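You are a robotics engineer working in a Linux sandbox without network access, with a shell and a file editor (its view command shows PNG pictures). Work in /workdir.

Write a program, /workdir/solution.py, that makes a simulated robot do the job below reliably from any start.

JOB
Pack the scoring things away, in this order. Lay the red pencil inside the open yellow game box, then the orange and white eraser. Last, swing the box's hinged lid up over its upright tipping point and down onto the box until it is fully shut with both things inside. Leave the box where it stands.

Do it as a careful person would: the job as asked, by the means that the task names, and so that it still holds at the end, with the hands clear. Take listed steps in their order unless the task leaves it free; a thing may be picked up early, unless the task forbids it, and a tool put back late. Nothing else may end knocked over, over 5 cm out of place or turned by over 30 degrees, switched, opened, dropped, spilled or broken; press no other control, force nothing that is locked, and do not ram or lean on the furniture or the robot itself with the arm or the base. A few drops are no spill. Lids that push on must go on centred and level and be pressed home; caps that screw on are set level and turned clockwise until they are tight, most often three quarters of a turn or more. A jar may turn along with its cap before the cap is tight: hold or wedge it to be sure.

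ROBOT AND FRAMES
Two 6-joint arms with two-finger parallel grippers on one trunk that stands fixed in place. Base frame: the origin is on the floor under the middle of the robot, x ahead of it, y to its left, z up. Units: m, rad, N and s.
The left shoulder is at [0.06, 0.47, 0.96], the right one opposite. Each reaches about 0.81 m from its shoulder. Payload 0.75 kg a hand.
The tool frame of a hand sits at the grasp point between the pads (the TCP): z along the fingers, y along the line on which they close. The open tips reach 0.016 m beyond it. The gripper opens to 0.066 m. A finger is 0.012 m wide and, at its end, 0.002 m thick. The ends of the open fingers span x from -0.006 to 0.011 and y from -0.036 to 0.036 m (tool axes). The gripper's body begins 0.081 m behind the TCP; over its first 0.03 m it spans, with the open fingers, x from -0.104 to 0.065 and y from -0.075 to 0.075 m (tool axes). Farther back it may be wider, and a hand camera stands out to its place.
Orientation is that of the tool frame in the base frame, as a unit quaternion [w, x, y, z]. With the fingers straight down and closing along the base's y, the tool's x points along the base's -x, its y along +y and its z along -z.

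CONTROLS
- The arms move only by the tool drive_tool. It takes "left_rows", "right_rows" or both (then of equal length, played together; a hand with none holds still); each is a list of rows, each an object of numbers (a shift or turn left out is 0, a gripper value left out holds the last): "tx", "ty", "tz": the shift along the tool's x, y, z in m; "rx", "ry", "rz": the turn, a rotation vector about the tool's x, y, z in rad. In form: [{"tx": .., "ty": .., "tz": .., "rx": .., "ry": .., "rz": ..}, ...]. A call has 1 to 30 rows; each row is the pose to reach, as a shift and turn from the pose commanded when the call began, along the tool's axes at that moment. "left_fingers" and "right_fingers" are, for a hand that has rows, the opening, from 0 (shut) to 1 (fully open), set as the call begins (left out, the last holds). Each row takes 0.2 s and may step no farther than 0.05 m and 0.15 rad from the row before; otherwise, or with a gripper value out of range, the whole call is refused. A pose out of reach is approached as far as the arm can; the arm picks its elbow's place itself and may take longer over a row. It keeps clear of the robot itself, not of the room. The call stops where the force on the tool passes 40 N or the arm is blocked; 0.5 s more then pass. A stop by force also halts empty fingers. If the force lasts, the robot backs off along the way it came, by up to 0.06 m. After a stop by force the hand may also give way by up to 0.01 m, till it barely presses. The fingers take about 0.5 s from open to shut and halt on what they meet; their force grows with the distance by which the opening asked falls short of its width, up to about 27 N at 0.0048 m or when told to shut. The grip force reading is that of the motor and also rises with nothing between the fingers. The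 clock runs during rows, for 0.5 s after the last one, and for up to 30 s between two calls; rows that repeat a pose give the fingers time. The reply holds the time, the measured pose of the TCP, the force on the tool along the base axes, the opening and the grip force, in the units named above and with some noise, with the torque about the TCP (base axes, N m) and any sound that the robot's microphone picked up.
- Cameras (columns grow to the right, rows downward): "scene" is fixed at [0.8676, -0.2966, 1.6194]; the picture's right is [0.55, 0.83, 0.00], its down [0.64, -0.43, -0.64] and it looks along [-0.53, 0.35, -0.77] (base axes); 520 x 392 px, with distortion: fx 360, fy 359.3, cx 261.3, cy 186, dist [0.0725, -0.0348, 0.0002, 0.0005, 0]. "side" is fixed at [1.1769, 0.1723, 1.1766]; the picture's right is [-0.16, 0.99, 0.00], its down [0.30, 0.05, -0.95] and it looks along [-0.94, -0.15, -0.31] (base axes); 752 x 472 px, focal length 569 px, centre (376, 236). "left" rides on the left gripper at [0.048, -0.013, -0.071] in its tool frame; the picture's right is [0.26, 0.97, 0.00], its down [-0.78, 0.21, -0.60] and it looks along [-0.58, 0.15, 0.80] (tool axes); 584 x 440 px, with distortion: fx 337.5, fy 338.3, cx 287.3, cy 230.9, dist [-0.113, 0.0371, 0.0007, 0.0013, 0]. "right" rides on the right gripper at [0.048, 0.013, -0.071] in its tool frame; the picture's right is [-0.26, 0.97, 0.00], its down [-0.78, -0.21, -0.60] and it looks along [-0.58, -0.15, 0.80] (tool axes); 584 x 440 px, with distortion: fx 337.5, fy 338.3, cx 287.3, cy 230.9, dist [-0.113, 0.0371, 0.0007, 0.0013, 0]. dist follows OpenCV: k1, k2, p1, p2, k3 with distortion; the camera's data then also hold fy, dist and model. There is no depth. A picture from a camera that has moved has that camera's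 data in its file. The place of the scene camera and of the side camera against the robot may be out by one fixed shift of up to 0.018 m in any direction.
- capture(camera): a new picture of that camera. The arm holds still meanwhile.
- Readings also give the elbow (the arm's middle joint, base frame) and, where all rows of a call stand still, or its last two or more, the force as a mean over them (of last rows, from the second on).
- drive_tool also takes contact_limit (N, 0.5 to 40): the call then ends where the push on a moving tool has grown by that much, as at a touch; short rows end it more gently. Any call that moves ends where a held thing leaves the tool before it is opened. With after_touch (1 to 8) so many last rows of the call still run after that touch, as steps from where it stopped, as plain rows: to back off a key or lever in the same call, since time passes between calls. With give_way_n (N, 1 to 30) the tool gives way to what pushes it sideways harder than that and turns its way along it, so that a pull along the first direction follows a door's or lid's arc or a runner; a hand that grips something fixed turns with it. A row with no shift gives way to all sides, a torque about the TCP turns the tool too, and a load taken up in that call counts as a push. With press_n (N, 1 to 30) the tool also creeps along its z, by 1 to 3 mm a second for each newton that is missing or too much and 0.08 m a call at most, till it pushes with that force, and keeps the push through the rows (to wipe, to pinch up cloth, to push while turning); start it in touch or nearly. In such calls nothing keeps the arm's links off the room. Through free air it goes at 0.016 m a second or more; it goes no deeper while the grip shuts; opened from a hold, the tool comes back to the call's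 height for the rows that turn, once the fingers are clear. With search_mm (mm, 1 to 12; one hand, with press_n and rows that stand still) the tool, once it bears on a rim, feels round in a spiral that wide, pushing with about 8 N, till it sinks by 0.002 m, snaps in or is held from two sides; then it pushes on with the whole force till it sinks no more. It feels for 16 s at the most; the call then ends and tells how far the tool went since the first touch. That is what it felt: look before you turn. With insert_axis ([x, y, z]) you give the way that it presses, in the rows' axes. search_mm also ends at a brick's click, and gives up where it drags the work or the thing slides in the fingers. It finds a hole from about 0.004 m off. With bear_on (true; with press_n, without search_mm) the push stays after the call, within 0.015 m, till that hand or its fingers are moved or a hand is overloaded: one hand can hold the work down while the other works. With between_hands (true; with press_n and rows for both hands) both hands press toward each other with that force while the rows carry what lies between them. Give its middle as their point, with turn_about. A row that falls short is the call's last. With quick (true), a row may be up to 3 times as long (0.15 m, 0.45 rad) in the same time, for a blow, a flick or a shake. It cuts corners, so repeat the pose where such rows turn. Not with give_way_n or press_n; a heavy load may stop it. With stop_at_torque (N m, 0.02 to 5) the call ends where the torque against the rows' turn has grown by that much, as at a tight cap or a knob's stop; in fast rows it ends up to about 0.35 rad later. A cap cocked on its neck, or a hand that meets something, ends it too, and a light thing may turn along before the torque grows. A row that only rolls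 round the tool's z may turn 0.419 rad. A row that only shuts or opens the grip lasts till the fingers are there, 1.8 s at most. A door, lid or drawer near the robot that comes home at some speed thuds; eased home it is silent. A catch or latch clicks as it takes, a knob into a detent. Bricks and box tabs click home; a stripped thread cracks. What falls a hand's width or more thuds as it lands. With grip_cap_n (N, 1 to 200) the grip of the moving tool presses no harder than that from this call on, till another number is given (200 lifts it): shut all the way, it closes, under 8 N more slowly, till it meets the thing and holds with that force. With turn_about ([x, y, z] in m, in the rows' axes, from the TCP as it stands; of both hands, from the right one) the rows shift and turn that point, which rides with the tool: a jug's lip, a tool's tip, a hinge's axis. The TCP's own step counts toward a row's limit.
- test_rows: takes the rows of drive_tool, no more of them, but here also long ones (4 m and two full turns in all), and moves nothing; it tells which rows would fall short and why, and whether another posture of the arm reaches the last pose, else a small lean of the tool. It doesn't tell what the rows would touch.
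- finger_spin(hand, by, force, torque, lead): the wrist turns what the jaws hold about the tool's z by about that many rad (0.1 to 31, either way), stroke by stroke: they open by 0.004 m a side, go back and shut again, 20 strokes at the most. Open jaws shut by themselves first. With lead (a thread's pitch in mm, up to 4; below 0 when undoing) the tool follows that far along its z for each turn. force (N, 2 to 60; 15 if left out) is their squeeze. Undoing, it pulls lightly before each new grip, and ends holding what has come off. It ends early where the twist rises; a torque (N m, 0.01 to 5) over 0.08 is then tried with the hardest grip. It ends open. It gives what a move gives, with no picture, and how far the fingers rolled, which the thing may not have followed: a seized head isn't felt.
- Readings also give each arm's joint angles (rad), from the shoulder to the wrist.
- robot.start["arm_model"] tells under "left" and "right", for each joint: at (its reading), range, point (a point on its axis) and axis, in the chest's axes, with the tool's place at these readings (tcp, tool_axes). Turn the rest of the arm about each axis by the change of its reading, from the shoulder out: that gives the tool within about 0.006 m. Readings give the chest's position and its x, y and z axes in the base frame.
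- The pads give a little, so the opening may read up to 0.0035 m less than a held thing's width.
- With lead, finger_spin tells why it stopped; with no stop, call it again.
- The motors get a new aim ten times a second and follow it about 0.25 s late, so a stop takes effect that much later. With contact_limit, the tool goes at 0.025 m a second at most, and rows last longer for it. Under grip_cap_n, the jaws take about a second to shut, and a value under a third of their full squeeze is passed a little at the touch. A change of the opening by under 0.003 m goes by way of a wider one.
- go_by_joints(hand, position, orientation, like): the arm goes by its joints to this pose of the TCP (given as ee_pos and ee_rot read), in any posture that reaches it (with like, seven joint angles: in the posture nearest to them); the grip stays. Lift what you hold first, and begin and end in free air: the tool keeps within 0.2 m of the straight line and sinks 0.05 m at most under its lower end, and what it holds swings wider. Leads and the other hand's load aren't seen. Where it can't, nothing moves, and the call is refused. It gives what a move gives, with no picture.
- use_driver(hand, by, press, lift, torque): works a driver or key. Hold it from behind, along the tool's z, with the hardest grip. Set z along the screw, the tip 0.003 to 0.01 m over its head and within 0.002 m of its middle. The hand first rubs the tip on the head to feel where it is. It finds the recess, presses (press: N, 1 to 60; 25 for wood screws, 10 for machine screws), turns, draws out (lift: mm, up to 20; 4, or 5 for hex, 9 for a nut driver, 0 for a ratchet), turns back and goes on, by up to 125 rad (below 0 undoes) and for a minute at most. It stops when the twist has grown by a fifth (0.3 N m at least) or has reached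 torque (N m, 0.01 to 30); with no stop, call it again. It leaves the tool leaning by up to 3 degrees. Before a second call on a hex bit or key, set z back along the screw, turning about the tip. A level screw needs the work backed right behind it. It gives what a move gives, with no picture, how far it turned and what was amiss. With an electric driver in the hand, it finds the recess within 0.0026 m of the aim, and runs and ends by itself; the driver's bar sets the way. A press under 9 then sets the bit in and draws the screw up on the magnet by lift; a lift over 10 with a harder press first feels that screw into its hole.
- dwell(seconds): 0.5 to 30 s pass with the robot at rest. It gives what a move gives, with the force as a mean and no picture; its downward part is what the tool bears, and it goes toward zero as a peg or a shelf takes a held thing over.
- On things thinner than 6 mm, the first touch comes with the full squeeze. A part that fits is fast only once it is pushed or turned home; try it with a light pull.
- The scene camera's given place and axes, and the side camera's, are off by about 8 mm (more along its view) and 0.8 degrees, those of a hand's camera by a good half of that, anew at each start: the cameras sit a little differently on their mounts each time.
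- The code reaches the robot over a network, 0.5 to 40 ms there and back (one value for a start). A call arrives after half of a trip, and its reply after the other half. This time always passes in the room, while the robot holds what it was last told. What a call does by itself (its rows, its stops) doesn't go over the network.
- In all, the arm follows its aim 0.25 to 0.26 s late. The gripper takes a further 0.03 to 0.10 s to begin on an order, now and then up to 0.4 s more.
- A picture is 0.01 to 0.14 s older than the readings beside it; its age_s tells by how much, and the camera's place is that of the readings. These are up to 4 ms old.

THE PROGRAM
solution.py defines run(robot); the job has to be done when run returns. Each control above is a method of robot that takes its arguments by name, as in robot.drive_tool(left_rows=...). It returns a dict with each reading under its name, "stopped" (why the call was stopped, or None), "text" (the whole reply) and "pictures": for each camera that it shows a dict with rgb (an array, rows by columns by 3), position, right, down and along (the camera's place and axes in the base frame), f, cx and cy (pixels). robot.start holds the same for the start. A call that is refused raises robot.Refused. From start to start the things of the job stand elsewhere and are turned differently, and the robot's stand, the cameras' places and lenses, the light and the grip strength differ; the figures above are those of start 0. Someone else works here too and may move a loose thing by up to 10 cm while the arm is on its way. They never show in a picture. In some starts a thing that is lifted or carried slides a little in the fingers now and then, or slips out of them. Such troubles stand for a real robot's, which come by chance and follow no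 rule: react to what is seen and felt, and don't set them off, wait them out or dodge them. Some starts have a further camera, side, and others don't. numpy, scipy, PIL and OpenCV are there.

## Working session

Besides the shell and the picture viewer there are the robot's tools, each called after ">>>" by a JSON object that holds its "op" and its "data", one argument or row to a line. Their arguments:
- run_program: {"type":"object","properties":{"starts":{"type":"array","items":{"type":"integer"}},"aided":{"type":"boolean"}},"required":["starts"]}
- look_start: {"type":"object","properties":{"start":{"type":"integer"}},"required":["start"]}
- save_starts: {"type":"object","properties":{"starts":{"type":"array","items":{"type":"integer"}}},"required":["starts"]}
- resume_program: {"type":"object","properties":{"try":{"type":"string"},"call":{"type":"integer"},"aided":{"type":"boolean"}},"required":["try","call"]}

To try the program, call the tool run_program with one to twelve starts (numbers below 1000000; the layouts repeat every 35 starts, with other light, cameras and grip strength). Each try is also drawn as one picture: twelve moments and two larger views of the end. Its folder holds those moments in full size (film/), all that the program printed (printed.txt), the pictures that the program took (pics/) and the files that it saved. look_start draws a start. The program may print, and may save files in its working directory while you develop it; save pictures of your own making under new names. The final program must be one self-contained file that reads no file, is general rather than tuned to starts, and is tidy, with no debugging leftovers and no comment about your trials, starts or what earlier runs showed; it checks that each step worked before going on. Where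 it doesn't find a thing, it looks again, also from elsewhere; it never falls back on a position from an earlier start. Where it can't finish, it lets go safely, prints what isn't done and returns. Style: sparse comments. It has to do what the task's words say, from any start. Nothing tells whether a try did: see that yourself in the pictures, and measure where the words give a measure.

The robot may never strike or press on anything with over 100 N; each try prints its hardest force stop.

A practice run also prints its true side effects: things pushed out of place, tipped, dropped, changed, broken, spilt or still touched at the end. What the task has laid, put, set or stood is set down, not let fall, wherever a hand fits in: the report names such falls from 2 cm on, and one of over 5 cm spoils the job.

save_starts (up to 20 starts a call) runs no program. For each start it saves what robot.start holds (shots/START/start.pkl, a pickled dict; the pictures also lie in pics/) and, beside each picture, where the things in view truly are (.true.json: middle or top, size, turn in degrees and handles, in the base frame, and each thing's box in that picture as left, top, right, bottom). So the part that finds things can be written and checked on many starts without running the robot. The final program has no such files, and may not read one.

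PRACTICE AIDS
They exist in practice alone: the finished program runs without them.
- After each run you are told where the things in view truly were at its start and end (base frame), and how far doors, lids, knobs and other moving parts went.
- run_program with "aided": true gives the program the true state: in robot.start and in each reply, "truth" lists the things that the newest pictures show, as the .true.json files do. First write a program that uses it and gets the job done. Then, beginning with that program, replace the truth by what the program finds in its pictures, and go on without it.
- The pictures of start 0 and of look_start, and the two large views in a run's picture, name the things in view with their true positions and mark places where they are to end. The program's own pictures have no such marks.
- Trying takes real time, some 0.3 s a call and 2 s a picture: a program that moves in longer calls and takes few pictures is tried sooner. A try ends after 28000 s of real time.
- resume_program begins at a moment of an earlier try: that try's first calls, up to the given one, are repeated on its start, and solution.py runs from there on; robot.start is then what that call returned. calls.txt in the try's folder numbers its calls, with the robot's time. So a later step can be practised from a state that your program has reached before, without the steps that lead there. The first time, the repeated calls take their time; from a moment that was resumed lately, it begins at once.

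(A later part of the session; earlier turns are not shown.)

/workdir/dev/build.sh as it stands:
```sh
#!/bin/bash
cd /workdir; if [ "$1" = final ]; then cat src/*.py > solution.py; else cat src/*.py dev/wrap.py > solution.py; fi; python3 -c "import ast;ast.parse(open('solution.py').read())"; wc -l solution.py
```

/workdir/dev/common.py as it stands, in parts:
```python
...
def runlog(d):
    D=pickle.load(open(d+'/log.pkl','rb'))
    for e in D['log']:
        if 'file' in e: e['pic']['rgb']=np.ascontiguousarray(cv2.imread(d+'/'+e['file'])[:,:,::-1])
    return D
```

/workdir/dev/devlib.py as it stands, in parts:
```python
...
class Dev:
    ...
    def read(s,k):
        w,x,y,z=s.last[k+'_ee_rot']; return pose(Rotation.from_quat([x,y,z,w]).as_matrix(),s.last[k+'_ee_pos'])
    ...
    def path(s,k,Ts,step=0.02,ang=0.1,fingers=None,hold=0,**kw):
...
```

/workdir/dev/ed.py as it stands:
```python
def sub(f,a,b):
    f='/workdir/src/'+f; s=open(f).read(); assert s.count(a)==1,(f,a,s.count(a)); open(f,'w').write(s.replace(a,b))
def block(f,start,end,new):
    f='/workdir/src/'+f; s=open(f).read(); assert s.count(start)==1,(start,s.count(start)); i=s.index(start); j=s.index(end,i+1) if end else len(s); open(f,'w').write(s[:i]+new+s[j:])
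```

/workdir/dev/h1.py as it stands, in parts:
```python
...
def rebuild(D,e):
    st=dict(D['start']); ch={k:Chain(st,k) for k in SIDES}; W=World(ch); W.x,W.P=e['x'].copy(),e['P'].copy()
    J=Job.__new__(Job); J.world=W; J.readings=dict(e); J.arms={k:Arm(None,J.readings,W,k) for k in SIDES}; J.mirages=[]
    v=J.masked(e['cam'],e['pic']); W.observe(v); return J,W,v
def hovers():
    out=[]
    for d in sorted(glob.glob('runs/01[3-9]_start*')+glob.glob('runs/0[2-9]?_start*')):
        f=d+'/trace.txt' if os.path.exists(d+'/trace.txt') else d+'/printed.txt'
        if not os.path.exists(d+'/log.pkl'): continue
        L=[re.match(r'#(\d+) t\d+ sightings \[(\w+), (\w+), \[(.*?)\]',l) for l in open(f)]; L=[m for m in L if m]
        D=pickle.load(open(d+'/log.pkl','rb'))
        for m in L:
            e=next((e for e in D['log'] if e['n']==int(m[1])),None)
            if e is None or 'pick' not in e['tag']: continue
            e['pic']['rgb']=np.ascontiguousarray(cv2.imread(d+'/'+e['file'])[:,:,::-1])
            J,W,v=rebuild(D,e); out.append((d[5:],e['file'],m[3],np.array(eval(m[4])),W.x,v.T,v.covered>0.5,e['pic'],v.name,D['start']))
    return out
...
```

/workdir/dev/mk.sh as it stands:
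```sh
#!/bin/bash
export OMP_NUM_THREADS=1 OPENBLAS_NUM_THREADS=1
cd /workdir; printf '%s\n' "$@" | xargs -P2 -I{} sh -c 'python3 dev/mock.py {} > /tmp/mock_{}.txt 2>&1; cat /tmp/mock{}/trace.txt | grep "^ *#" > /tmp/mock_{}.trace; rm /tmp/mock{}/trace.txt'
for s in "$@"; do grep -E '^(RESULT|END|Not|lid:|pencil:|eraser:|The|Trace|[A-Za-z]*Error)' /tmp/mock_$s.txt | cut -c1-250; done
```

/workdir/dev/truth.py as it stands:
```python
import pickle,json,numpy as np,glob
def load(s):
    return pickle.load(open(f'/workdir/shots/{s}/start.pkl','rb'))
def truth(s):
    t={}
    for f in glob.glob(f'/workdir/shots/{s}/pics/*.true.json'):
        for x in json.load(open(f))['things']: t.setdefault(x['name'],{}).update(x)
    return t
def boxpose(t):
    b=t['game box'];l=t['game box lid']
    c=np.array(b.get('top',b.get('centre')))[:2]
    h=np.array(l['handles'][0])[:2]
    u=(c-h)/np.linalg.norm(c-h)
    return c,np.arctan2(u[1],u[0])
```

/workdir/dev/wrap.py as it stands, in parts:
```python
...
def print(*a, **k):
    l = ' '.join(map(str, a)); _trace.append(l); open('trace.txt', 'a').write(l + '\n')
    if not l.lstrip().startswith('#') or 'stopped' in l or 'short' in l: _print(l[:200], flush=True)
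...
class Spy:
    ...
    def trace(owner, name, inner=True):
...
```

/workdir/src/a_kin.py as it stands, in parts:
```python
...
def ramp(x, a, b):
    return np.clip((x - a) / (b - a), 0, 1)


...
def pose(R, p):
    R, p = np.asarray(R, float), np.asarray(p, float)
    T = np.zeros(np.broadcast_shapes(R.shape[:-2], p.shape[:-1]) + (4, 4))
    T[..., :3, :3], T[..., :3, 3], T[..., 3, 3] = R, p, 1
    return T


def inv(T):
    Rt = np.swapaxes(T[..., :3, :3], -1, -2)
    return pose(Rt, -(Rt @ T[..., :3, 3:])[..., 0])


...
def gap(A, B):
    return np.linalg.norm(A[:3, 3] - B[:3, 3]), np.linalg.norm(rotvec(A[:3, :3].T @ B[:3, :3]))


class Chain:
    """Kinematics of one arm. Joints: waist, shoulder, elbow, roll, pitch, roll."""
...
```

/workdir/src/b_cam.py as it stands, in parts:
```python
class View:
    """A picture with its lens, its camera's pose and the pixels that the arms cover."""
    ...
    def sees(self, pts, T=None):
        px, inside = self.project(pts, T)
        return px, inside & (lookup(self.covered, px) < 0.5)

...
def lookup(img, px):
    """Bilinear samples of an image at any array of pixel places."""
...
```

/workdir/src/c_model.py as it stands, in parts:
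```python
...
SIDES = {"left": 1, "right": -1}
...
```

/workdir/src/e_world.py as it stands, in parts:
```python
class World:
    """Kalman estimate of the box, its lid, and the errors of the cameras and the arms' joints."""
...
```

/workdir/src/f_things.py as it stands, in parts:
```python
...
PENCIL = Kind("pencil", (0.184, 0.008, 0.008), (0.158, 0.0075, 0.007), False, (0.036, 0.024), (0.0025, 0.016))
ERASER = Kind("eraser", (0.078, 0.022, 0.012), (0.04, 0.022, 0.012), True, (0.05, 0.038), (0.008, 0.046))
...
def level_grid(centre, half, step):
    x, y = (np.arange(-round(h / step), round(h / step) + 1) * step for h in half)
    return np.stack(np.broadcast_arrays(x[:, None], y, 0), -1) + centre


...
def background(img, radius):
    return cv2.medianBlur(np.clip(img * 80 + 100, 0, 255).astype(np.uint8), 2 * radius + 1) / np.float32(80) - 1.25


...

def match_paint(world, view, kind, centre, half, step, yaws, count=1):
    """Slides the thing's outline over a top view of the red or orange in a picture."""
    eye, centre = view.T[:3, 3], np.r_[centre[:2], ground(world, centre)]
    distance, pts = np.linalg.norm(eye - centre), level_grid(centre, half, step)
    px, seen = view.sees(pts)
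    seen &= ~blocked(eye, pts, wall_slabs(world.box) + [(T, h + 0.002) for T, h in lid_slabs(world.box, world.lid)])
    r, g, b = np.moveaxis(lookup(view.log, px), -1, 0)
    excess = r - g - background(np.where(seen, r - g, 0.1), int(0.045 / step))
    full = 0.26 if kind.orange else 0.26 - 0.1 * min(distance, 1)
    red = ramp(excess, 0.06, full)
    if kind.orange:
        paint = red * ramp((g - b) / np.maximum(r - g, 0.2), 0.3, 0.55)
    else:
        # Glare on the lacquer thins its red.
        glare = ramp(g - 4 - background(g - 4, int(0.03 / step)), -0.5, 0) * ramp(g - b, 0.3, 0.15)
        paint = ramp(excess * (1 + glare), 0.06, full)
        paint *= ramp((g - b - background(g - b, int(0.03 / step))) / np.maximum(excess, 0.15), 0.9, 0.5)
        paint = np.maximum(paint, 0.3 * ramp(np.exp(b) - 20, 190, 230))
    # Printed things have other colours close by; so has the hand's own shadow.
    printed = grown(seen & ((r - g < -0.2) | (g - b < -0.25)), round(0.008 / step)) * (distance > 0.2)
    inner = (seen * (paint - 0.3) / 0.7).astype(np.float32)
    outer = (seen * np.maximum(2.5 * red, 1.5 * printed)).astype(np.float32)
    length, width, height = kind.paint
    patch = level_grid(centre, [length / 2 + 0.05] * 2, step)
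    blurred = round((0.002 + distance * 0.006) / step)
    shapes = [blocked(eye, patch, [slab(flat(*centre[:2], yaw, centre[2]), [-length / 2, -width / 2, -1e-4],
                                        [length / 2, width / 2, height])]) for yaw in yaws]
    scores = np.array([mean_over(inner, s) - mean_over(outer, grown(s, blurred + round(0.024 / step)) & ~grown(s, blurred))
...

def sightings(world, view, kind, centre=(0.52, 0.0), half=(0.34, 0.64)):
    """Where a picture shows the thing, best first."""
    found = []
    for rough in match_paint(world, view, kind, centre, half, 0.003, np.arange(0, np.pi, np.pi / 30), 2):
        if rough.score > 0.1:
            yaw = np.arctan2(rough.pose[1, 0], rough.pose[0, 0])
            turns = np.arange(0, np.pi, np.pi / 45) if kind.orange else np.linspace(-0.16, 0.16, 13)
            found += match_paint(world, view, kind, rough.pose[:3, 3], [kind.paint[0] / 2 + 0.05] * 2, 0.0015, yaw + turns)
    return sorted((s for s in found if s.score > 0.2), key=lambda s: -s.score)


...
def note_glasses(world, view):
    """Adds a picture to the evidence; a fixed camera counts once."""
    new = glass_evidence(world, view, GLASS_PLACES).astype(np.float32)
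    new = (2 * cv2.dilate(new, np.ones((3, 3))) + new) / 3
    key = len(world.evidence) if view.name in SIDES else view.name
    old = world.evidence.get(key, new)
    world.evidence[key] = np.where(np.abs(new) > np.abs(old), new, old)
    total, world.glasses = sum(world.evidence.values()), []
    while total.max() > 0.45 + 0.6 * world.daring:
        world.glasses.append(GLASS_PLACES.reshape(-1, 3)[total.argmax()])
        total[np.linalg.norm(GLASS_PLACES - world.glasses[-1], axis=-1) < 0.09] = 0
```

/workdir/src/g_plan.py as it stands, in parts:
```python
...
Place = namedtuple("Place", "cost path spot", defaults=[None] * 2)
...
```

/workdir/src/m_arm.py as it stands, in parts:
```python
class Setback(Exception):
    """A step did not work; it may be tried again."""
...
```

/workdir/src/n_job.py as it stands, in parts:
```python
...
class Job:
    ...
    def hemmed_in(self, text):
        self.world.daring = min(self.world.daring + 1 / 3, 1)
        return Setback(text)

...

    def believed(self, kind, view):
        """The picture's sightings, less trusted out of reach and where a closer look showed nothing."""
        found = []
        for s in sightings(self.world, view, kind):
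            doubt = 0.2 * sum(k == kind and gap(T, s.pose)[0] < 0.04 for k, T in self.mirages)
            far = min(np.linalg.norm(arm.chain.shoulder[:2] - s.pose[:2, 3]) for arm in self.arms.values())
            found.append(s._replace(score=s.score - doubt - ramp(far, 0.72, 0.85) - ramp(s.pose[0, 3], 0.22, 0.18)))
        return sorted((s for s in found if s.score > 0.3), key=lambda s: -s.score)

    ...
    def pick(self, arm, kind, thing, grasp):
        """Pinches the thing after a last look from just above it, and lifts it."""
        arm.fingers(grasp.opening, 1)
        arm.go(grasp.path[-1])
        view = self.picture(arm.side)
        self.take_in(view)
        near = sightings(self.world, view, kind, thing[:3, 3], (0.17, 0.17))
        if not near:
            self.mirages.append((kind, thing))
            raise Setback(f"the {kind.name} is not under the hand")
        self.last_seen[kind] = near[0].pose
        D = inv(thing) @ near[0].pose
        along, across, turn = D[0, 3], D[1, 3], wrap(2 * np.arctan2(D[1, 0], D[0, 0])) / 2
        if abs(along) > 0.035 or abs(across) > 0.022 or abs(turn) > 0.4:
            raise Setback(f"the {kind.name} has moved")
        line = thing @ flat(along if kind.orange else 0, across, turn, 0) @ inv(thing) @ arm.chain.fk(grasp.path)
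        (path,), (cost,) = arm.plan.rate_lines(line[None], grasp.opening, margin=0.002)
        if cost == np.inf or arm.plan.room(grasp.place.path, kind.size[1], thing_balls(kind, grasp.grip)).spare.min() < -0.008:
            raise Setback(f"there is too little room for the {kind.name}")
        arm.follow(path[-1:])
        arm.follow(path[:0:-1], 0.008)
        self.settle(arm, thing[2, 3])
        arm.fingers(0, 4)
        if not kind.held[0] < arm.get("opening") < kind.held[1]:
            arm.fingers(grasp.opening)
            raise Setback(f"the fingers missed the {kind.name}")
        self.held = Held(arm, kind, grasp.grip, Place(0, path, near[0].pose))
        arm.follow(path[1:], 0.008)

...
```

```bash
cd /workdir; export OMP_NUM_THREADS=1; cat > dev/h2.py <<'E'
exec(open('/workdir/dev/common.py').read())
H=pickle.load(open('/tmp/hovers.pkl','rb')); ims=[]
for run,f,kn,c,x,T,cov,pic,name,st in H:
    kind=PENCIL if kn=='pencil' else ERASER
    W=World({k:Chain(st,k) for k in SIDES}); W.x=x; v=View(name,pic); v.T=T; v.covered=cov.astype(np.float32)
    s=sightings(W,v,kind,c,(0.17,0.17))
    pts=level_grid(np.r_[c[:2],c[2]+0.008],(0.03,0.03),0.001); px,ok=v.sees(pts); r,g,b=np.moveaxis(lookup(v.log,px),-1,0); m=ok&(r-g>0.2)
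    print(run,f,kn,' '.join('%.2f/%.2f d%.3f'%(a.score,a.seen,np.linalg.norm(a.pose[:2,3]-c[:2])) for a in s),'| n%d'%m.sum(),*(['rg %.2f gb %.2f ratio %.2f bg rg %.2f gb %.2f'%(np.median((r-g)[m]),np.median((g-b)[m]),np.median(((g-b)/(r-g+1e-9))[m]),np.median((r-g)[ok&~m]),np.median((g-b)[ok&~m]))] if m.sum()>5 else []))
E
timeout 550 python3 dev/h2.py | sort -k3,3 -s
```

```text
013_start11 c008.png eraser 0.90/1.00 d0.010 | n1055 rg 0.42 gb 0.36 ratio 0.87 bg rg -0.03 gb -0.05
013_start15 c008.png eraser 0.29/0.30 d0.071 | n0
013_start15 c010.png eraser 0.98/1.00 d0.003 | n1014 rg 0.49 gb 0.47 ratio 1.00 bg rg 0.03 gb 0.10
013_start19 c013.png eraser 0.92/1.00 d0.002 | n1004 rg 0.52 gb 0.72 ratio 1.39 bg rg -0.03 gb 0.01
013_start2 c012.png eraser 0.87/1.00 d0.005 | n1108 rg 0.52 gb 0.65 ratio 1.25 bg rg -0.02 gb 0.00
013_start3 c012.png eraser 0.78/1.00 d0.005 | n958 rg 0.55 gb 0.71 ratio 1.29 bg rg 0.01 gb 0.05
013_start33 c017.png eraser 0.97/1.00 d0.004 | n1035 rg 0.49 gb 0.40 ratio 0.81 bg rg 0.07 gb 0.17
013_start33 c024.png eraser 0.78/1.00 d0.003 | n1064 rg 0.56 gb 0.57 ratio 1.01 bg rg 0.15 gb 0.70
013_start33 c026.png eraser 0.55/1.00 d0.097 | n0
013_start4 c012.png eraser 0.89/1.00 d0.007 | n1057 rg 0.48 gb 0.47 ratio 0.98 bg rg -0.02 gb -0.00
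013_start45 c008.png eraser 0.97/1.00 d0.009 | n1011 rg 0.38 gb 0.27 ratio 0.71 bg rg -0.01 gb 0.03
013_start5 c012.png eraser 0.87/1.00 d0.003 | n970 rg 0.50 gb 0.57 ratio 1.14 bg rg -0.03 gb 0.00
013_start6 c008.png eraser 0.81/1.00 d0.003 | n968 rg 0.51 gb 0.62 ratio 1.22 bg rg -0.03 gb 0.01
013_start6 c010.png eraser 0.89/1.00 d0.002 | n988 rg 0.50 gb 0.58 ratio 1.15 bg rg -0.04 gb 0.01
013_start8 c012.png eraser 0.89/1.00 d0.008 | n1147 rg 0.47 gb 0.60 ratio 1.26 bg rg -0.02 gb -0.01
013_start9 c008.png eraser  | n0
013_start9 c012.png eraser 0.85/1.00 d0.008 | n1085 rg 0.48 gb 0.65 ratio 1.35 bg rg -0.06 gb -0.06
014_start21 c012.png eraser 0.75/1.00 d0.002 | n945 rg 0.47 gb 0.58 ratio 1.26 bg rg -0.05 gb -0.04
014_start22 c012.png eraser 0.91/1.00 d0.011 | n977 rg 0.42 gb 0.33 ratio 0.79 bg rg -0.03 gb -0.02
014_start25 c008.png eraser 0.70/1.00 d0.062 | n0
014_start25 c010.png eraser 0.94/1.00 d0.002 | n951 rg 0.45 gb 0.35 ratio 0.78 bg rg -0.01 gb 0.02
014_start27 c014.png eraser 0.95/1.00 d0.005 | n969 rg 0.50 gb 0.47 ratio 0.93 bg rg -0.00 gb -0.00
014_start27 c016.png eraser 0.79/1.00 d0.002 | n1011 rg 0.48 gb 0.40 ratio 0.85 bg rg -0.00 gb 0.01
014_start28 c010.png eraser 0.93/1.00 d0.003 | n1007 rg 0.50 gb 0.46 ratio 0.92 bg rg 0.02 gb 0.05
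014_start30 c012.png eraser 0.89/1.00 d0.011 | n943 rg 0.40 gb 0.35 ratio 0.89 bg rg -0.06 gb -0.02
014_start31 c008.png eraser 0.98/1.00 d0.060 | n0
014_start31 c010.png eraser 0.84/1.00 d0.003 | n1024 rg 0.48 gb 0.48 ratio 1.02 bg rg -0.01 gb 0.06
014_start33 c018.png eraser 0.97/1.00 d0.005 | n1047 rg 0.48 gb 0.39 ratio 0.81 bg rg 0.07 gb 0.17
014_start33 c025.png eraser 0.78/1.00 d0.006 | n1068 rg 0.55 gb 0.55 ratio 1.00 bg rg 0.15 gb 0.70
014_start34 c008.png eraser 0.92/1.00 d0.013 | n1010 rg 0.46 gb 0.51 ratio 1.12 bg rg -0.05 gb 0.01
014_start58 c014.png eraser 0.91/1.00 d0.005 | n965 rg 0.42 gb 0.40 ratio 0.95 bg rg -0.07 gb -0.04
014_start61 c012.png eraser  | n848 rg 0.28 gb 0.05 ratio 0.17 bg rg -0.06 gb -0.10
014_start61 c014.png eraser  | n862 rg 0.29 gb 0.06 ratio 0.22 bg rg -0.05 gb -0.10
014_start61 c016.png eraser  | n866 rg 0.28 gb 0.06 ratio 0.20 bg rg -0.05 gb -0.09
014_start61 c038.png eraser  | n872 rg 0.28 gb 0.05 ratio 0.18 bg rg -0.05 gb -0.08
014_start61 c043.png eraser  | n885 rg 0.28 gb 0.06 ratio 0.20 bg rg -0.05 gb -0.09
014_start61 c045.png eraser  | n888 rg 0.28 gb 0.06 ratio 0.21 bg rg -0.05 gb -0.09
014_start61 c067.png eraser  | n868 rg 0.29 gb 0.06 ratio 0.20 bg rg -0.05 gb -0.08
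014_start61 c069.png eraser  | n881 rg 0.28 gb 0.06 ratio 0.19 bg rg -0.05 gb -0.09
014_start61 c074.png eraser  | n871 rg 0.28 gb 0.04 ratio 0.15 bg rg -0.05 gb -0.09
014_start61 c076.png eraser  | n881 rg 0.28 gb 0.05 ratio 0.18 bg rg -0.05 gb -0.08
014_start68 c019.png eraser 0.95/1.00 d0.005 | n993 rg 0.47 gb 0.39 ratio 0.85 bg rg 0.06 gb 0.16
014_start68 c026.png eraser  | n0
014_start68 c028.png eraser 0.73/1.00 d0.002 | n1023 rg 0.57 gb 0.69 ratio 1.21 bg rg 0.14 gb 0.72
013_start11 c003.png pencil 0.64/0.90 d0.003 0.45/0.51 d0.050 | n408 rg 0.61 gb -0.02 ratio -0.04 bg rg -0.07 gb -0.09
013_start15 c003.png pencil 0.83/0.89 d0.011 0.47/0.50 d0.044 | n436 rg 0.68 gb 0.03 ratio 0.05 bg rg -0.05 gb -0.02
013_start19 c005.png pencil 0.60/0.76 d0.008 | n418 rg 0.61 gb 0.07 ratio 0.14 bg rg -0.00 gb 0.03
013_start2 c005.png pencil 0.64/0.78 d0.005 | n418 rg 0.38 gb -0.03 ratio -0.05 bg rg -0.04 gb -0.05
013_start3 c005.png pencil 0.72/0.88 d0.010 | n542 rg 0.54 gb 0.09 ratio 0.17 bg rg -0.00 gb 0.04
013_start33 c005.png pencil 0.60/0.88 d0.003 0.41/0.49 d0.053 | n427 rg 0.66 gb 0.06 ratio 0.09 bg rg -0.06 gb -0.06
013_start4 c005.png pencil 0.72/0.90 d0.006 0.52/0.55 d0.047 | n474 rg 0.60 gb -0.00 ratio -0.01 bg rg -0.03 gb -0.04
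013_start45 c003.png pencil 0.63/0.77 d0.013 | n425 rg 0.43 gb 0.05 ratio 0.10 bg rg -0.00 gb 0.05
013_start5 c003.png pencil 0.43/0.65 d0.009 | n429 rg 0.71 gb 0.04 ratio 0.05 bg rg -0.10 gb -0.04
013_start5 c005.png pencil 0.60/0.74 d0.002 | n478 rg 0.36 gb 0.07 ratio 0.15 bg rg 0.00 gb 0.52
013_start5 c007.png pencil 0.55/0.66 d0.002 | n384 rg 0.42 gb 0.18 ratio 0.41 bg rg 0.01 gb 0.58
013_start6 c003.png pencil 0.69/0.86 d0.010 | n566 rg 0.62 gb 0.05 ratio 0.09 bg rg -0.03 gb 0.01
013_start8 c005.png pencil 0.82/0.88 d0.015 0.57/0.62 d0.000 | n499 rg 0.60 gb 0.01 ratio 0.01 bg rg -0.05 gb -0.08
013_start9 c003.png pencil 0.71/0.83 d0.003 | n528 rg 0.69 gb 0.01 ratio 0.02 bg rg -0.05 gb -0.08
014_start21 c005.png pencil 0.60/0.79 d0.008 | n453 rg 0.50 gb -0.01 ratio -0.02 bg rg -0.06 gb -0.10
014_start22 c005.png pencil 0.34/0.61 d0.015 | n361 rg 0.51 gb 0.02 ratio 0.03 bg rg -0.00 gb -0.04
014_start25 c003.png pencil 0.52/0.73 d0.012 | n436 rg 0.58 gb 0.02 ratio 0.05 bg rg 0.01 gb -0.01
014_start27 c005.png pencil 0.50/1.00 d0.047 | n455 rg 0.83 gb 0.04 ratio 0.04 bg rg -0.02 gb -0.02
014_start27 c007.png pencil 0.58/0.75 d0.003 | n393 rg 0.72 gb 0.02 ratio 0.03 bg rg -0.02 gb -0.03
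014_start28 c003.png pencil 0.30/0.46 d0.101 | n0
014_start28 c005.png pencil 0.72/0.86 d0.013 0.51/0.61 d0.030 | n467 rg 0.62 gb 0.01 ratio 0.02 bg rg -0.00 gb -0.00
014_start30 c005.png pencil 0.55/0.77 d0.008 0.38/0.44 d0.040 | n391 rg 0.56 gb -0.01 ratio -0.01 bg rg -0.04 gb -0.05
014_start31 c003.png pencil 0.73/0.87 d0.003 | n524 rg 0.62 gb 0.02 ratio 0.03 bg rg -0.06 gb -0.06
014_start33 c005.png pencil 0.60/0.92 d0.009 0.39/0.49 d0.056 | n424 rg 0.67 gb 0.07 ratio 0.10 bg rg -0.06 gb -0.06
014_start34 c003.png pencil 0.61/0.72 d0.005 | n423 rg 0.79 gb 0.09 ratio 0.13 bg rg 0.02 gb 0.05
014_start58 c005.png pencil 0.23/0.32 d0.079 0.22/0.32 d0.075 | n0
014_start58 c007.png pencil 0.72/0.87 d0.006 0.63/0.74 d0.008 | n539 rg 0.58 gb 0.16 ratio 0.27 bg rg 0.02 gb 0.45
014_start61 c005.png pencil 0.64/0.80 d0.005 | n569 rg 0.48 gb -0.05 ratio -0.10 bg rg -0.08 gb -0.12
014_start68 c007.png pencil 0.59/0.80 d0.009 | n455 rg 0.39 gb 0.02 ratio 0.04 bg rg -0.03 gb -0.10
```

```bash
cd /workdir; export OMP_NUM_THREADS=1; cp -r src old/src5; python3 - <<'E'
exec(open('dev/ed.py').read())
sub('src/f_things.py','''    red = ramp(excess, 0.06, full)
    if kind.orange:
        paint = red * ramp((g - b) / np.maximum(r - g, 0.2), 0.3, 0.55)
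''','''    red, cast, shaded = ramp(excess, 0.06, full), background(g - b, int(0.03 / step)), distance < 0.2
    if kind.orange:
        # In the hand's own shadow, orange turns to brown.
        paint = red * ramp((g - b - np.clip(cast, -0.15, 0)) / np.maximum(r - g, 0.2) + 0.3 * shaded, 0.3, 0.55)
''')
sub('src/f_things.py','''ramp((g - b - background(g - b, int(0.03 / step))) / np.maximum(excess, 0.15), 0.9, 0.5)''','''ramp((g - b - cast) / np.maximum(excess, 0.15), 0.9, 0.5)''')
sub('src/f_things.py','''round(0.008 / step)) * (distance > 0.2)''','''round(0.008 / step)) * (not shaded)''')
E
timeout 250 python3 dev/h2.py | grep eraser | cut -d'|' -f1 | column -c 200
cat > dev/h3.py <<'E'
exec(open('/workdir/dev/h1.py').read().split("def hovers")[0])
new=match_paint; src=open('/workdir/old/src5/f_things.py').read(); i=src.index('def match_paint'); exec(src[i:src.index('def sightings')]); old=match_paint
part=int(sys.argv[1])
for d in sorted(glob.glob('runs/01[34]_start*'))[part::2]:
    f=d+'/trace.txt' if os.path.exists(d+'/trace.txt') else d+'/printed.txt'
    if not os.path.exists(d+'/log.pkl'): continue
    L=[m for m in (re.match(r'#(\d+) t\d+ believed \[eraser, (\w+)\]',l) for l in open(f)) if m][:7]; D=runlog(d); o=[]
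    for m in L:
        e=[e for e in D['log'] if e['n']<=int(m[1]) and e['cam']==m[2]][-1]; J,W,v=rebuild(D,e); r=[]
        for match_paint in (old,new): r.append('+'.join('%.2f'%s.score for s in J.believed(ERASER,v)))
        o.append(m[2][:2]+' '+'>'.join(r))
    print(d[5:],' | '.join(o),flush=True)
E
(timeout 300 python3 dev/h3.py 0 > /tmp/h30.txt & timeout 300 python3 dev/h3.py 1 > /tmp/h31.txt; wait); cat /tmp/h30.txt /tmp/h31.txt
```

```text
013_start11 sc 0.82>0.82 | le 0.84>0.84 | le 0.64>0.64
013_start19 sc 0.73>0.73 | si 0.72>0.72 | le 0.92>0.92 | le 0.87>0.87
013_start3 sc 0.89>0.89 | si 0.86+0.62>0.86+0.62 | le 0.89>0.89 | le 0.79>0.79
013_start4 sc 0.85>0.85 | si 0.86>0.86 | le 0.95>0.95 | le 0.69>0.69
013_start5 sc 0.90>0.90 | le 0.94>0.94 | le 0.77>0.77
013_start8 sc 0.96>0.96 | si 0.85>0.85 | le 0.95>0.95 | ri 0.84>0.84
014_start21 sc 0.85>0.85 | si 0.70>0.70 | le 0.83>0.83 | le 0.74>0.74
014_start25 sc 0.95>0.95 | le 0.95+0.36>0.95+0.36 | le 0.91>0.91 | le 0.70>0.70
014_start28 sc 0.95>0.95 | le 0.87>0.87 | le 0.75>0.75
014_start31 sc 0.84>0.84 | le 0.92>0.92 | le 0.96>0.96 | le 0.82>0.82
014_start34 sc 0.85>0.85 | le 0.96>0.96 | le 0.65>0.65
014_start61 sc 0.87>0.87 | si 0.67>0.67 | le 0.81>0.81 | le 0.88>0.88 | le 0.93>0.93 | le 0.91>0.91 | le 0.79>0.79
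013_start15 sc 0.81>0.81 | le 0.96>0.96 | le 0.93>0.93 | le 0.72>0.72
013_start2 sc 0.78>0.78 | si 0.70>0.70 | le 0.91>0.91 | le 0.65>0.65
013_start33 sc 0.62>0.62 | si 0.63>0.63 | le 0.68>0.68 | le 0.95>0.95 | le 0.78>0.78 | le 0.91>0.91 | le 0.86>0.86
013_start45 sc 0.96>0.96 | le 0.97>0.97 | le 0.81>0.81
013_start6 sc 0.93>0.93 | le 0.95>0.95 | ri 0.91>0.91 | ri 0.69>0.69
013_start9 sc 0.73>0.73 | le 0.80>0.80 | le > | sc 0.77>0.77 | le 0.74>0.74 | le 0.78>0.78
014_start22 sc 0.87>0.87 | si 0.81>0.81 | le 0.94>0.94 | le 0.77>0.77
014_start27 sc 0.67>0.67 | si 0.75>0.75 | le 0.95>0.95 | le 0.94>0.94 | le 0.70>0.70
014_start30 sc 0.77>0.77 | si 0.74>0.74 | le 0.93>0.93 | le 0.72>0.72
014_start33 sc 0.60>0.60 | si 0.66>0.66 | le 0.70>0.70 | le 0.69>0.69 | le 0.97>0.97 | le 0.84>0.84 | le 0.90>0.90
014_start58 sc 0.87>0.87 | si 0.82>0.82 | le 0.81>0.81 | le 0.51>0.51
014_start68 sc 0.84>0.84 | si 0.65>0.65 | le 0.77>0.77 | le 0.96>0.96 | le 0.86>0.86 | le 0.86>0.86 | le 0.88>0.88Traceback (most recent call last):
  File "<stdin>", line 2, in <module>
  File "<string>", line 2, in sub
FileNotFoundError: [Errno 2] No such file or directory: '/workdir/src/src/f_things.py'
bash: column: command not found
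```

```bash
cd /workdir; export OMP_NUM_THREADS=1; python3 - <<'E'
exec(open('dev/ed.py').read())
sub('f_things.py','''    red = ramp(excess, 0.06, full)
    if kind.orange:
        paint = red * ramp((g - b) / np.maximum(r - g, 0.2), 0.3, 0.55)
''','''    red, cast, shaded = ramp(excess, 0.06, full), background(g - b, int(0.03 / step)), distance < 0.2
    if kind.orange:
        # In the hand's own shadow, orange turns to brown.
        paint = red * ramp((g - b - np.clip(cast, -0.15, 0)) / np.maximum(r - g, 0.2) + 0.3 * shaded, 0.3, 0.55)
''')
sub('f_things.py','''ramp((g - b - background(g - b, int(0.03 / step))) / np.maximum(excess, 0.15), 0.9, 0.5)''','''ramp((g - b - cast) / np.maximum(excess, 0.15), 0.9, 0.5)''')
sub('f_things.py','''round(0.008 / step)) * (distance > 0.2)''','''round(0.008 / step)) * (not shaded)''')
E
timeout 250 python3 dev/h2.py | grep eraser | cut -d'|' -f1 | paste - - -
(timeout 300 python3 dev/h3.py 0 > /tmp/h30.txt & timeout 300 python3 dev/h3.py 1 > /tmp/h31.txt; wait); cat /tmp/h30.txt /tmp/h31.txt
```

```text
013_start11 c008.png eraser 0.91/1.00 d0.011 	013_start15 c008.png eraser 0.29/0.30 d0.071 	013_start15 c010.png eraser 0.98/1.00 d0.003 
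013_start19 c013.png eraser 0.92/1.00 d0.002 	013_start2 c012.png eraser 0.87/1.00 d0.005 	013_start3 c012.png eraser 0.78/1.00 d0.005 
013_start33 c017.png eraser 0.97/1.00 d0.004 	013_start33 c024.png eraser 0.78/1.00 d0.003 	013_start33 c026.png eraser 0.55/1.00 d0.097 
013_start4 c012.png eraser 0.89/1.00 d0.007 	013_start45 c008.png eraser 0.98/1.00 d0.009 	013_start5 c012.png eraser 0.87/1.00 d0.003 
013_start6 c008.png eraser 0.81/1.00 d0.003 	013_start6 c010.png eraser 0.89/1.00 d0.002 	013_start8 c012.png eraser 0.89/1.00 d0.008 
013_start9 c008.png eraser  	013_start9 c012.png eraser 0.85/1.00 d0.009 	014_start21 c012.png eraser 0.76/1.00 d0.002 
014_start22 c012.png eraser 0.95/1.00 d0.011 	014_start25 c008.png eraser 0.71/1.00 d0.062 	014_start25 c010.png eraser 0.94/1.00 d0.002 
014_start27 c014.png eraser 0.96/1.00 d0.005 	014_start27 c016.png eraser 0.79/1.00 d0.002 	014_start28 c010.png eraser 0.93/1.00 d0.003 
014_start30 c012.png eraser 0.90/1.00 d0.011 	014_start31 c008.png eraser 0.99/1.00 d0.060 	014_start31 c010.png eraser 0.84/1.00 d0.003 
014_start33 c018.png eraser 0.97/1.00 d0.005 	014_start33 c025.png eraser 0.78/1.00 d0.006 	014_start34 c008.png eraser 0.92/1.00 d0.013 
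014_start58 c014.png eraser 0.94/1.00 d0.005 	014_start61 c012.png eraser 0.62/1.00 d0.007 	014_start61 c014.png eraser 0.70/1.00 d0.005 
014_start61 c016.png eraser 0.69/1.00 d0.003 	014_start61 c038.png eraser 0.69/1.00 d0.000 	014_start61 c043.png eraser 0.70/1.00 d0.003 
014_start61 c045.png eraser 0.72/1.00 d0.003 	014_start61 c067.png eraser 0.67/1.00 d0.002 	014_start61 c069.png eraser 0.68/1.00 d0.003 
014_start61 c074.png eraser 0.67/1.00 d0.002 	014_start61 c076.png eraser 0.68/1.00 d0.004 	014_start68 c019.png eraser 0.95/1.00 d0.005 
014_start68 c026.png eraser  	014_start68 c028.png eraser 0.73/1.00 d0.002 	
013_start11 sc 0.82>0.84 | le 0.84>0.92 | le 0.64>0.64
013_start19 sc 0.73>0.73 | si 0.72>0.72 | le 0.92>0.92 | le 0.87>0.87
013_start3 sc 0.89>0.89 | si 0.86+0.62>0.86+0.62 | le 0.89>0.89 | le 0.79>0.79
013_start4 sc 0.85>0.85 | si 0.86>0.86 | le 0.95>0.95 | le 0.69>0.69
013_start5 sc 0.90>0.90 | le 0.94>0.94 | le 0.77>0.77
013_start8 sc 0.96>0.96 | si 0.85>0.86 | le 0.95>0.95 | ri 0.84>0.84
014_start21 sc 0.85>0.88 | si 0.70>0.73 | le 0.83>0.85 | le 0.74>0.74
014_start25 sc 0.95>0.95 | le 0.95+0.36>0.95+0.36 | le 0.91>0.91 | le 0.70>0.70
014_start28 sc 0.95>0.95 | le 0.87>0.87 | le 0.75>0.75
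014_start31 sc 0.84>0.84 | le 0.92>0.92 | le 0.96>0.96 | le 0.82>0.82
014_start34 sc 0.85>0.85 | le 0.96>0.96 | le 0.65>0.65
014_start61 sc 0.87>0.88 | si 0.67>0.69 | le 0.81>0.84 | le 0.88>0.89 | le 0.93>0.94 | le 0.91>0.94 | le 0.79>0.81
013_start15 sc 0.81>0.83 | le 0.96>0.96 | le 0.93>0.93 | le 0.72>0.72
013_start2 sc 0.78>0.78 | si 0.70>0.70 | le 0.91>0.92 | le 0.65>0.65
013_start33 sc 0.62>0.62 | si 0.63>0.63 | le 0.68>0.68 | le 0.95>0.95 | le 0.78>0.78 | le 0.91>0.91 | le 0.86>0.86
013_start45 sc 0.96>0.96 | le 0.97>0.97 | le 0.81>0.81
013_start6 sc 0.93>0.93 | le 0.95>0.95 | ri 0.91>0.91 | ri 0.69>0.69
013_start9 sc 0.73>0.73 | le 0.80>0.80 | le > | sc 0.77>0.79 | le 0.74>0.79 | le 0.78>0.78
014_start22 sc 0.87>0.87 | si 0.81>0.84 | le 0.94>0.95 | le 0.77>0.77
014_start27 sc 0.67>0.69 | si 0.75>0.76 | le 0.95>0.95 | le 0.94>0.94 | le 0.70>0.70
014_start30 sc 0.77>0.77 | si 0.74>0.76 | le 0.93>0.94 | le 0.72>0.72
014_start33 sc 0.60>0.60 | si 0.66>0.66 | le 0.70>0.70 | le 0.69>0.69 | le 0.97>0.97 | le 0.84>0.84 | le 0.90>0.90
014_start58 sc 0.87>0.90 | si 0.82>0.83 | le 0.81>0.83 | le 0.51>0.51
014_start68 sc 0.84>0.84 | si 0.65>0.65 | le 0.77>0.77 | le 0.96>0.96 | le 0.86>0.86 | le 0.86>0.86 | le 0.88>0.88
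```

```bash
cd /workdir; python3 - <<'E'
exec(open('dev/ed.py').read())
sub('n_job.py','''    def believed(self, kind, view):''','''    def doubts(self, kind, thing):
        return sum(k == kind and gap(T, thing)[0] < 0.04 for k, T in self.mirages)

    def believed(self, kind, view):''')
sub('n_job.py','''            doubt = 0.2 * sum(k == kind and gap(T, s.pose)[0] < 0.04 for k, T in self.mirages)
''','''            doubt = 0.2 * self.doubts(kind, s.pose)
''')
sub('n_job.py','''            self.mirages.append((kind, thing))
            raise Setback(f"the {kind.name} is not under the hand")
        self.last_seen[kind] = near[0].pose
        D = inv(thing) @ near[0].pose
''','''            self.mirages.append((kind, thing))
            # What farther looks keep showing in one place is worth a pinch.
            if self.doubts(kind, thing) < 2:
                raise Setback(f"the {kind.name} is not under the hand")
        self.last_seen[kind] = near[0].pose if near else thing
        D = inv(thing) @ self.last_seen[kind]
''')
sub('n_job.py','''Place(0, path, near[0].pose))''','''Place(0, path, self.last_seen[kind]))''')
E
grep -v "route\|touch_down" runs/014_start27/trace.txt | cut -c1-200 | sed -n 20,70p; echo; grep -v "route\|touch_down\|observe" runs/014_start68/trace.txt | cut -c1-200 | sed -n 14,80p
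```

```text
#30 t68 settle [right, 0.7400] -> 0.0038 
#32 t72 pick [right, pencil, (0.343 -0.224 0.740 100), grasp(c4.44 pitch -40 open 0.036 place(c2.79 (0.499 0.076 0.744 60)))] -> None 
#32 t72 place [pencil, (0.004 0.000 0.018 180), [0.355, 0.434, 2.206, 1.183, 0.744, -2.381]] -> place(c4.87 (0.501 0.082 0.744 60)) 
#36 t83 observe [scene] -> fit(198 0.82 n378)  box 0.502 -0.034 90.4 lid 149.8 c009 g[]
#36 t83 observe [side] -> fit(179 0.80 n365)  box 0.502 -0.034 90.4 lid 149.5 c009 g[]
#36 t83 box_moved [] -> False 
#55 t103 lay [place(c2.79 (0.499 0.076 0.744 60))] -> True 
#59 t114 observe [left] -> fit(139 0.84 n262)  box 0.503 -0.036 90.3 lid 149.4 c010 g[]
#59 t114 believed [pencil, left] -> [(0.509 0.083 0.744 60) s0.51 v1.00] 
#59 t114 locate [pencil] -> (0.509 0.083 0.744 60) 
#62 t119 observe [scene] -> fit(215 0.83 n412)  box 0.503 -0.036 90.3 lid 149.5 c012 g[]
#62 t119 observe [side] -> fit(210 0.79 n438)  box 0.503 -0.036 90.3 lid 149.3 c012 g[]
#62 t119 believed [eraser, scene] -> [(0.481 0.285 0.740 54) s0.67 v1.00] 
#62 t119 believed [eraser, side] -> [(0.481 0.282 0.740 -132) s0.75 v1.00] 
#64 t125 observe [left] -> fit(109 0.76 n239)  box 0.504 -0.037 90.1 lid 149.3 c013 g[]
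#64 t125 believed [eraser, left] -> [(0.483 0.282 0.740 48) s0.95 v1.00] 
#64 t125 locate [eraser] -> (0.483 0.282 0.740 48) 
#64 t125 choose [eraser, (0.483 0.282 0.740 48), 0] -> [1.8277, left, grasp(c1.83 pitch 20 open 0.050 place(c0.66 (0.481 0.153 0.744 60)))] 
#67 t131 observe [left] -> None  box 0.504 -0.037 90.1 lid 149.3 c014 g[[0.62, 0.45]]
#67 t131 sightings [left, eraser, [0.483, 0.282, 0.74], [0.1700, 0.1700]] -> [(0.486 0.286 0.740 46) s0.98 v1.00] 
eraser: there is too little room for the eraser
#71 t137 observe [left] -> fit(110 0.83 n209)  box 0.504 -0.037 90.1 lid 149.3 c015 g[[0.62, 0.45]]
#71 t137 believed [eraser, left] -> [(0.484 0.286 0.740 46) s0.94 v1.00] 
#71 t137 locate [eraser] -> (0.484 0.286 0.740 46) 
#71 t137 choose [eraser, (0.484 0.286 0.740 46), 0] -> [1.6455, left, grasp(c1.65 pitch -20 open 0.050 place(c0.74 (0.482 0.153 0.744 -120)))] 
#74 t145 observe [left] -> fit(57 0.82 n116)  box 0.506 -0.037 90.0 lid 149.3 c016 g[[0.62, 0.45]]
#74 t145 sightings [left, eraser, [0.484, 0.286, 0.74], [0.1700, 0.1700]] -> [(0.483 0.283 0.740 48) s0.80 v1.00] 
#87 t159 settle [left, 0.7400] -> 0.0034 
#89 t163 pick [left, eraser, (0.484 0.286 0.740 46), grasp(c1.65 pitch -20 open 0.050 place(c0.74 (0.482 0.153 0.744 -120)))] -> None 
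#89 t163 place [eraser, (0.003 0.000 0.017 180), [-0.275, 0.713, 1.453, -0.348, 1.157, 2.2]] -> place(c0.85 (0.484 0.153 0.744 -120)) 
#92 t166 observe [scene] -> fit(188 0.81 n370)  box 0.506 -0.037 90.0 lid 149.4 c018 g[[0.62, 0.45]]
#92 t166 observe [side] -> fit(117 0.79 n240)  box 0.506 -0.037 90.0 lid 149.4 c018 g[[0.62, 0.45]]
#92 t166 box_moved [] -> False 
#109 t184 lay [place(c0.74 (0.482 0.153 0.744 -120))] -> True 
#112 t188 observe [left] -> fit(119 0.83 n228)  box 0.506 -0.036 90.0 lid 149.4 c019 g[[0.62, 0.45]]
#112 t188 believed [eraser, left] -> [(0.481 0.158 0.744 -122) s0.70 v1.00] 
#112 t188 locate [eraser] -> (0.481 0.158 0.744 -122) 
#112 t188 best_swing [0] -> [left, swing(c1.03 e1 f-1 [[2.61, 0.49, -0.49, 0.12], [0.11, 0.63, 0.49, 0.24]])] 
#112 t188 best_swing [0] -> [left, swing(c1.03 e1 f-1 [[2.61, 0.49, -0.49, 0.12], [0.11, 0.63, 0.49, 0.24]])] 
#114 t194 observe [left] -> fit(183 0.84 n344)  box 0.505 -0.036 90.0 lid 149.3 c020 g[[0.62, 0.45]]
#114 t194 best_swing [0] -> [left, swing(c1.03 e1 f-1 [[2.61, 0.49, -0.49, 0.12], [0.11, 0.63, 0.49, 0.24]])] 
#117 t202 observe [left] -> fit(35 0.75 n83)  box 0.505 -0.037 90.1 lid 149.4 c021 g[[0.62, 0.45]]
   #125 g/swing/follow/send heard: click
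#127 t229 find_lid [[scene, side]] -> True  box 0.511 -0.037 89.7 lid 0.1 c023 g[[0.62, 0.45]]
#127 t229 swing [0] -> None 
#149 t260 observe [left] -> fit(85 0.67 n233)  box 0.510 -0.037 89.8 lid -0.4 c024 g[[0.62, 0.45]]
#149 t260 press [] -> True 
END t 263.6 calls 150 pics 25 cpu 41

#37 t71 box_moved [] -> False 
#55 t90 lay [place(c0.63 (0.416 -0.040 0.744 103))] -> True 
#58 t94 believed [pencil, right] -> [(0.415 -0.046 0.744 104) s0.73 v1.00] 
#58 t94 locate [pencil] -> (0.415 -0.046 0.744 104) 
#61 t100 believed [eraser, scene] -> [(0.414 0.164 0.740 -68) s0.84 v0.92] 
#61 t100 believed [eraser, side] -> [(0.415 0.151 0.740 102) s0.65 v1.00] 
#63 t108 believed [eraser, left] -> [(0.414 0.161 0.740 90) s0.77 v1.00] 
#63 t108 locate [eraser] -> (0.414 0.161 0.740 90) 
#63 t108 choose [eraser, (0.414 0.161 0.740 90), 0] -> [8.4947, left, None] 
#63 t108 best_swing [1.7453] -> [left, swing(c0.78 e-1 f-1 [[2.61, 0.49, 0.0, 0.2], [1.75, 0.49, 0.24, 0.2]])] 
#66 t124 best_swing [1.7453] -> [left, swing(c0.78 e-1 f-1 [[2.61, 0.49, 0.0, 0.2], [1.75, 0.49, 0.24, 0.2]])] 
#77 t144 find_lid [[scene, side]] -> True  box 0.424 0.105 283.1 lid 99.6 c017 g[[0.63, 0.25]]
#77 t144 swing [1.7453] -> None 
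#80 t154 believed [eraser, left] -> [(0.415 0.165 0.740 102) s0.95 v1.00] 
#80 t154 locate [eraser] -> (0.415 0.165 0.740 102) 
#80 t154 choose [eraser, (0.415 0.165 0.740 102), 1] -> [7.5455, left, grasp(c4.55 pitch 30 open 0.050 place(c3.91 (0.625 0.375 0.740 120)))] 
#85 t174 sightings [left, eraser, [0.415, 0.165, 0.74], [0.1700, 0.1700]] -> [(0.411 0.164 0.740 102) s0.95 v1.00] 
#99 t189 settle [left, 0.7400] -> 0.0005 
#101 t193 pick [left, eraser, (0.415 0.165 0.740 102), grasp(c4.55 pitch 30 open 0.050 place(c3.91 (0.625 0.375 0.740 120)))] -> None 
#119 t216 lay [place(c3.91 (0.625 0.375 0.740 120))] -> False 
#122 t220 believed [eraser, left] -> [(0.619 0.377 0.740 120) s0.86 v1.00] 
#122 t220 locate [eraser] -> (0.619 0.377 0.740 120) 
#122 t220 choose [eraser, (0.619 0.377 0.740 120), 0] -> [3.1561, left, None] 
#122 t220 best_swing [2.6180] -> [left, swing(c0.76 e-1 f-1 [[1.74, 0.49, 0.24, 0.2], [2.62, 0.49, -0.24, 0.24]])] 
#126 t241 best_swing [2.6180] -> [left, swing(c0.76 e-1 f-1 [[1.74, 0.49, 0.24, 0.2], [2.62, 0.49, -0.24, 0.24]])] 
#137 t261 find_lid [[scene, side]] -> True  box 0.424 0.102 282.9 lid 149.8 c024 g[[0.63, 0.25]]
#137 t261 swing [2.6180] -> None 
#140 t271 believed [eraser, left] -> [(0.620 0.378 0.740 -62) s0.86 v1.00] 
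#140 t271 locate [eraser] -> (0.620 0.378 0.740 -62) 
#140 t271 choose [eraser, (0.620 0.378 0.740 -62), 1] -> [1.4333, left, grasp(c1.43 pitch -20 open 0.050 place(c0.91 (0.466 0.019 0.744 -77)))] 
#143 t277 sightings [left, eraser, [0.62, 0.378, 0.74], [0.1700, 0.1700]] -> [] 
eraser: the eraser is not under the hand
#148 t287 believed [eraser, left] -> [(0.542 0.387 0.740 134) s0.88 v1.00] 
#148 t287 locate [eraser] -> (0.542 0.387 0.740 134) 
#148 t287 choose [eraser, (0.542 0.387 0.740 134), 1] -> [1.7678, left, grasp(c1.77 pitch -20 open 0.050 place(c1.03 (0.466 0.018 0.744 -77)))] 
#151 t295 sightings [left, eraser, [0.542, 0.387, 0.74], [0.1700, 0.1700]] -> [(0.542 0.389 0.740 136) s0.74 v1.00] 
#165 t309 settle [left, 0.7400] -> 0.0010 
#167 t313 pick [left, eraser, (0.542 0.387 0.740 134), grasp(c1.77 pitch -20 open 0.050 place(c1.03 (0.466 0.018 0.744 -77)))] -> None 
#167 t313 place [eraser, (0.003 0.000 0.017 180), [-0.061, 0.54, 1.796, -0.424, 0.573, 1.039]] -> place(c1.03 (0.466 0.018 0.744 -77)) 
#170 t321 box_moved [] -> False 
#186 t338 lay [place(c1.03 (0.466 0.018 0.744 -77))] -> True 
#189 t345 believed [eraser, left] -> [(0.463 0.015 0.744 102) s0.59 v1.00] 
#189 t345 locate [eraser] -> (0.463 0.015 0.744 102) 
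#189 t345 best_swing [0] -> [right, swing(c0.99 e-1 f-1 [[2.62, 0.49, -0.49, 0.12], [0.11, 0.63, 0.49, 0.24]])] 
#189 t345 best_swing [0] -> [right, swing(c0.99 e-1 f-1 [[2.62, 0.49, -0.49, 0.12], [0.11, 0.63, 0.49, 0.24]])] 
#193 t359 best_swing [0] -> [right, swing(c1.01 e-1 f-1 [[2.61, 0.49, -0.49, 0.12], [0.11, 0.63, 0.49, 0.24]])] 
   #205 g/swing/follow/send heard: click
#207 t400 find_lid [[scene, side]] -> True  box 0.429 0.103 283.3 lid -0.4 c035 g[[0.63, 0.25]]
#207 t400 swing [0] -> None 
#229 t432 press [] -> True 
END t 436.7 calls 230 pics 37 cpu 70
```

```bash
cd /workdir; python3 - <<'E'
exec(open('dev/ed.py').read())
sub('n_job.py','''raise Setback(f"there is too little room for the {kind.name}")''','''raise self.hemmed_in(f"there is too little room for the {kind.name}")''')
sub('f_things.py','''0.45 + 0.6 * world.daring''','''0.45 + 0.6 * ramp(world.daring, 0.4, 1)''')
E
dev/build.sh; timeout 300 dev/mk.sh 26 17
```

```text
1649 solution.py
END t 178.30000000000018 calls 114 pics 15 cpu 26
RESULT 26 lid 0.0 {'pencil': 0.047, 'eraser': 0.049} {'slack': 0.2281, 'tipwall': 0.0026, 'body': 0.0118, 'load': 0.013, '-carry': -0.0567, '-drop': -0.0001, '-over': 0.008}
pencil: the right arm fell short
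END t 243.40000000000012 calls 167 pics 25 cpu 42
RESULT 17 lid 0.0 {'pencil': 0.046, 'eraser': 0.058} {'slack': 0.1392, 'tipwall': 0.0042, 'body': 0.0162, 'load': 0.0016, '-carry': -0.1089, '-drop': -0.0016, '-over': 0.008}
```

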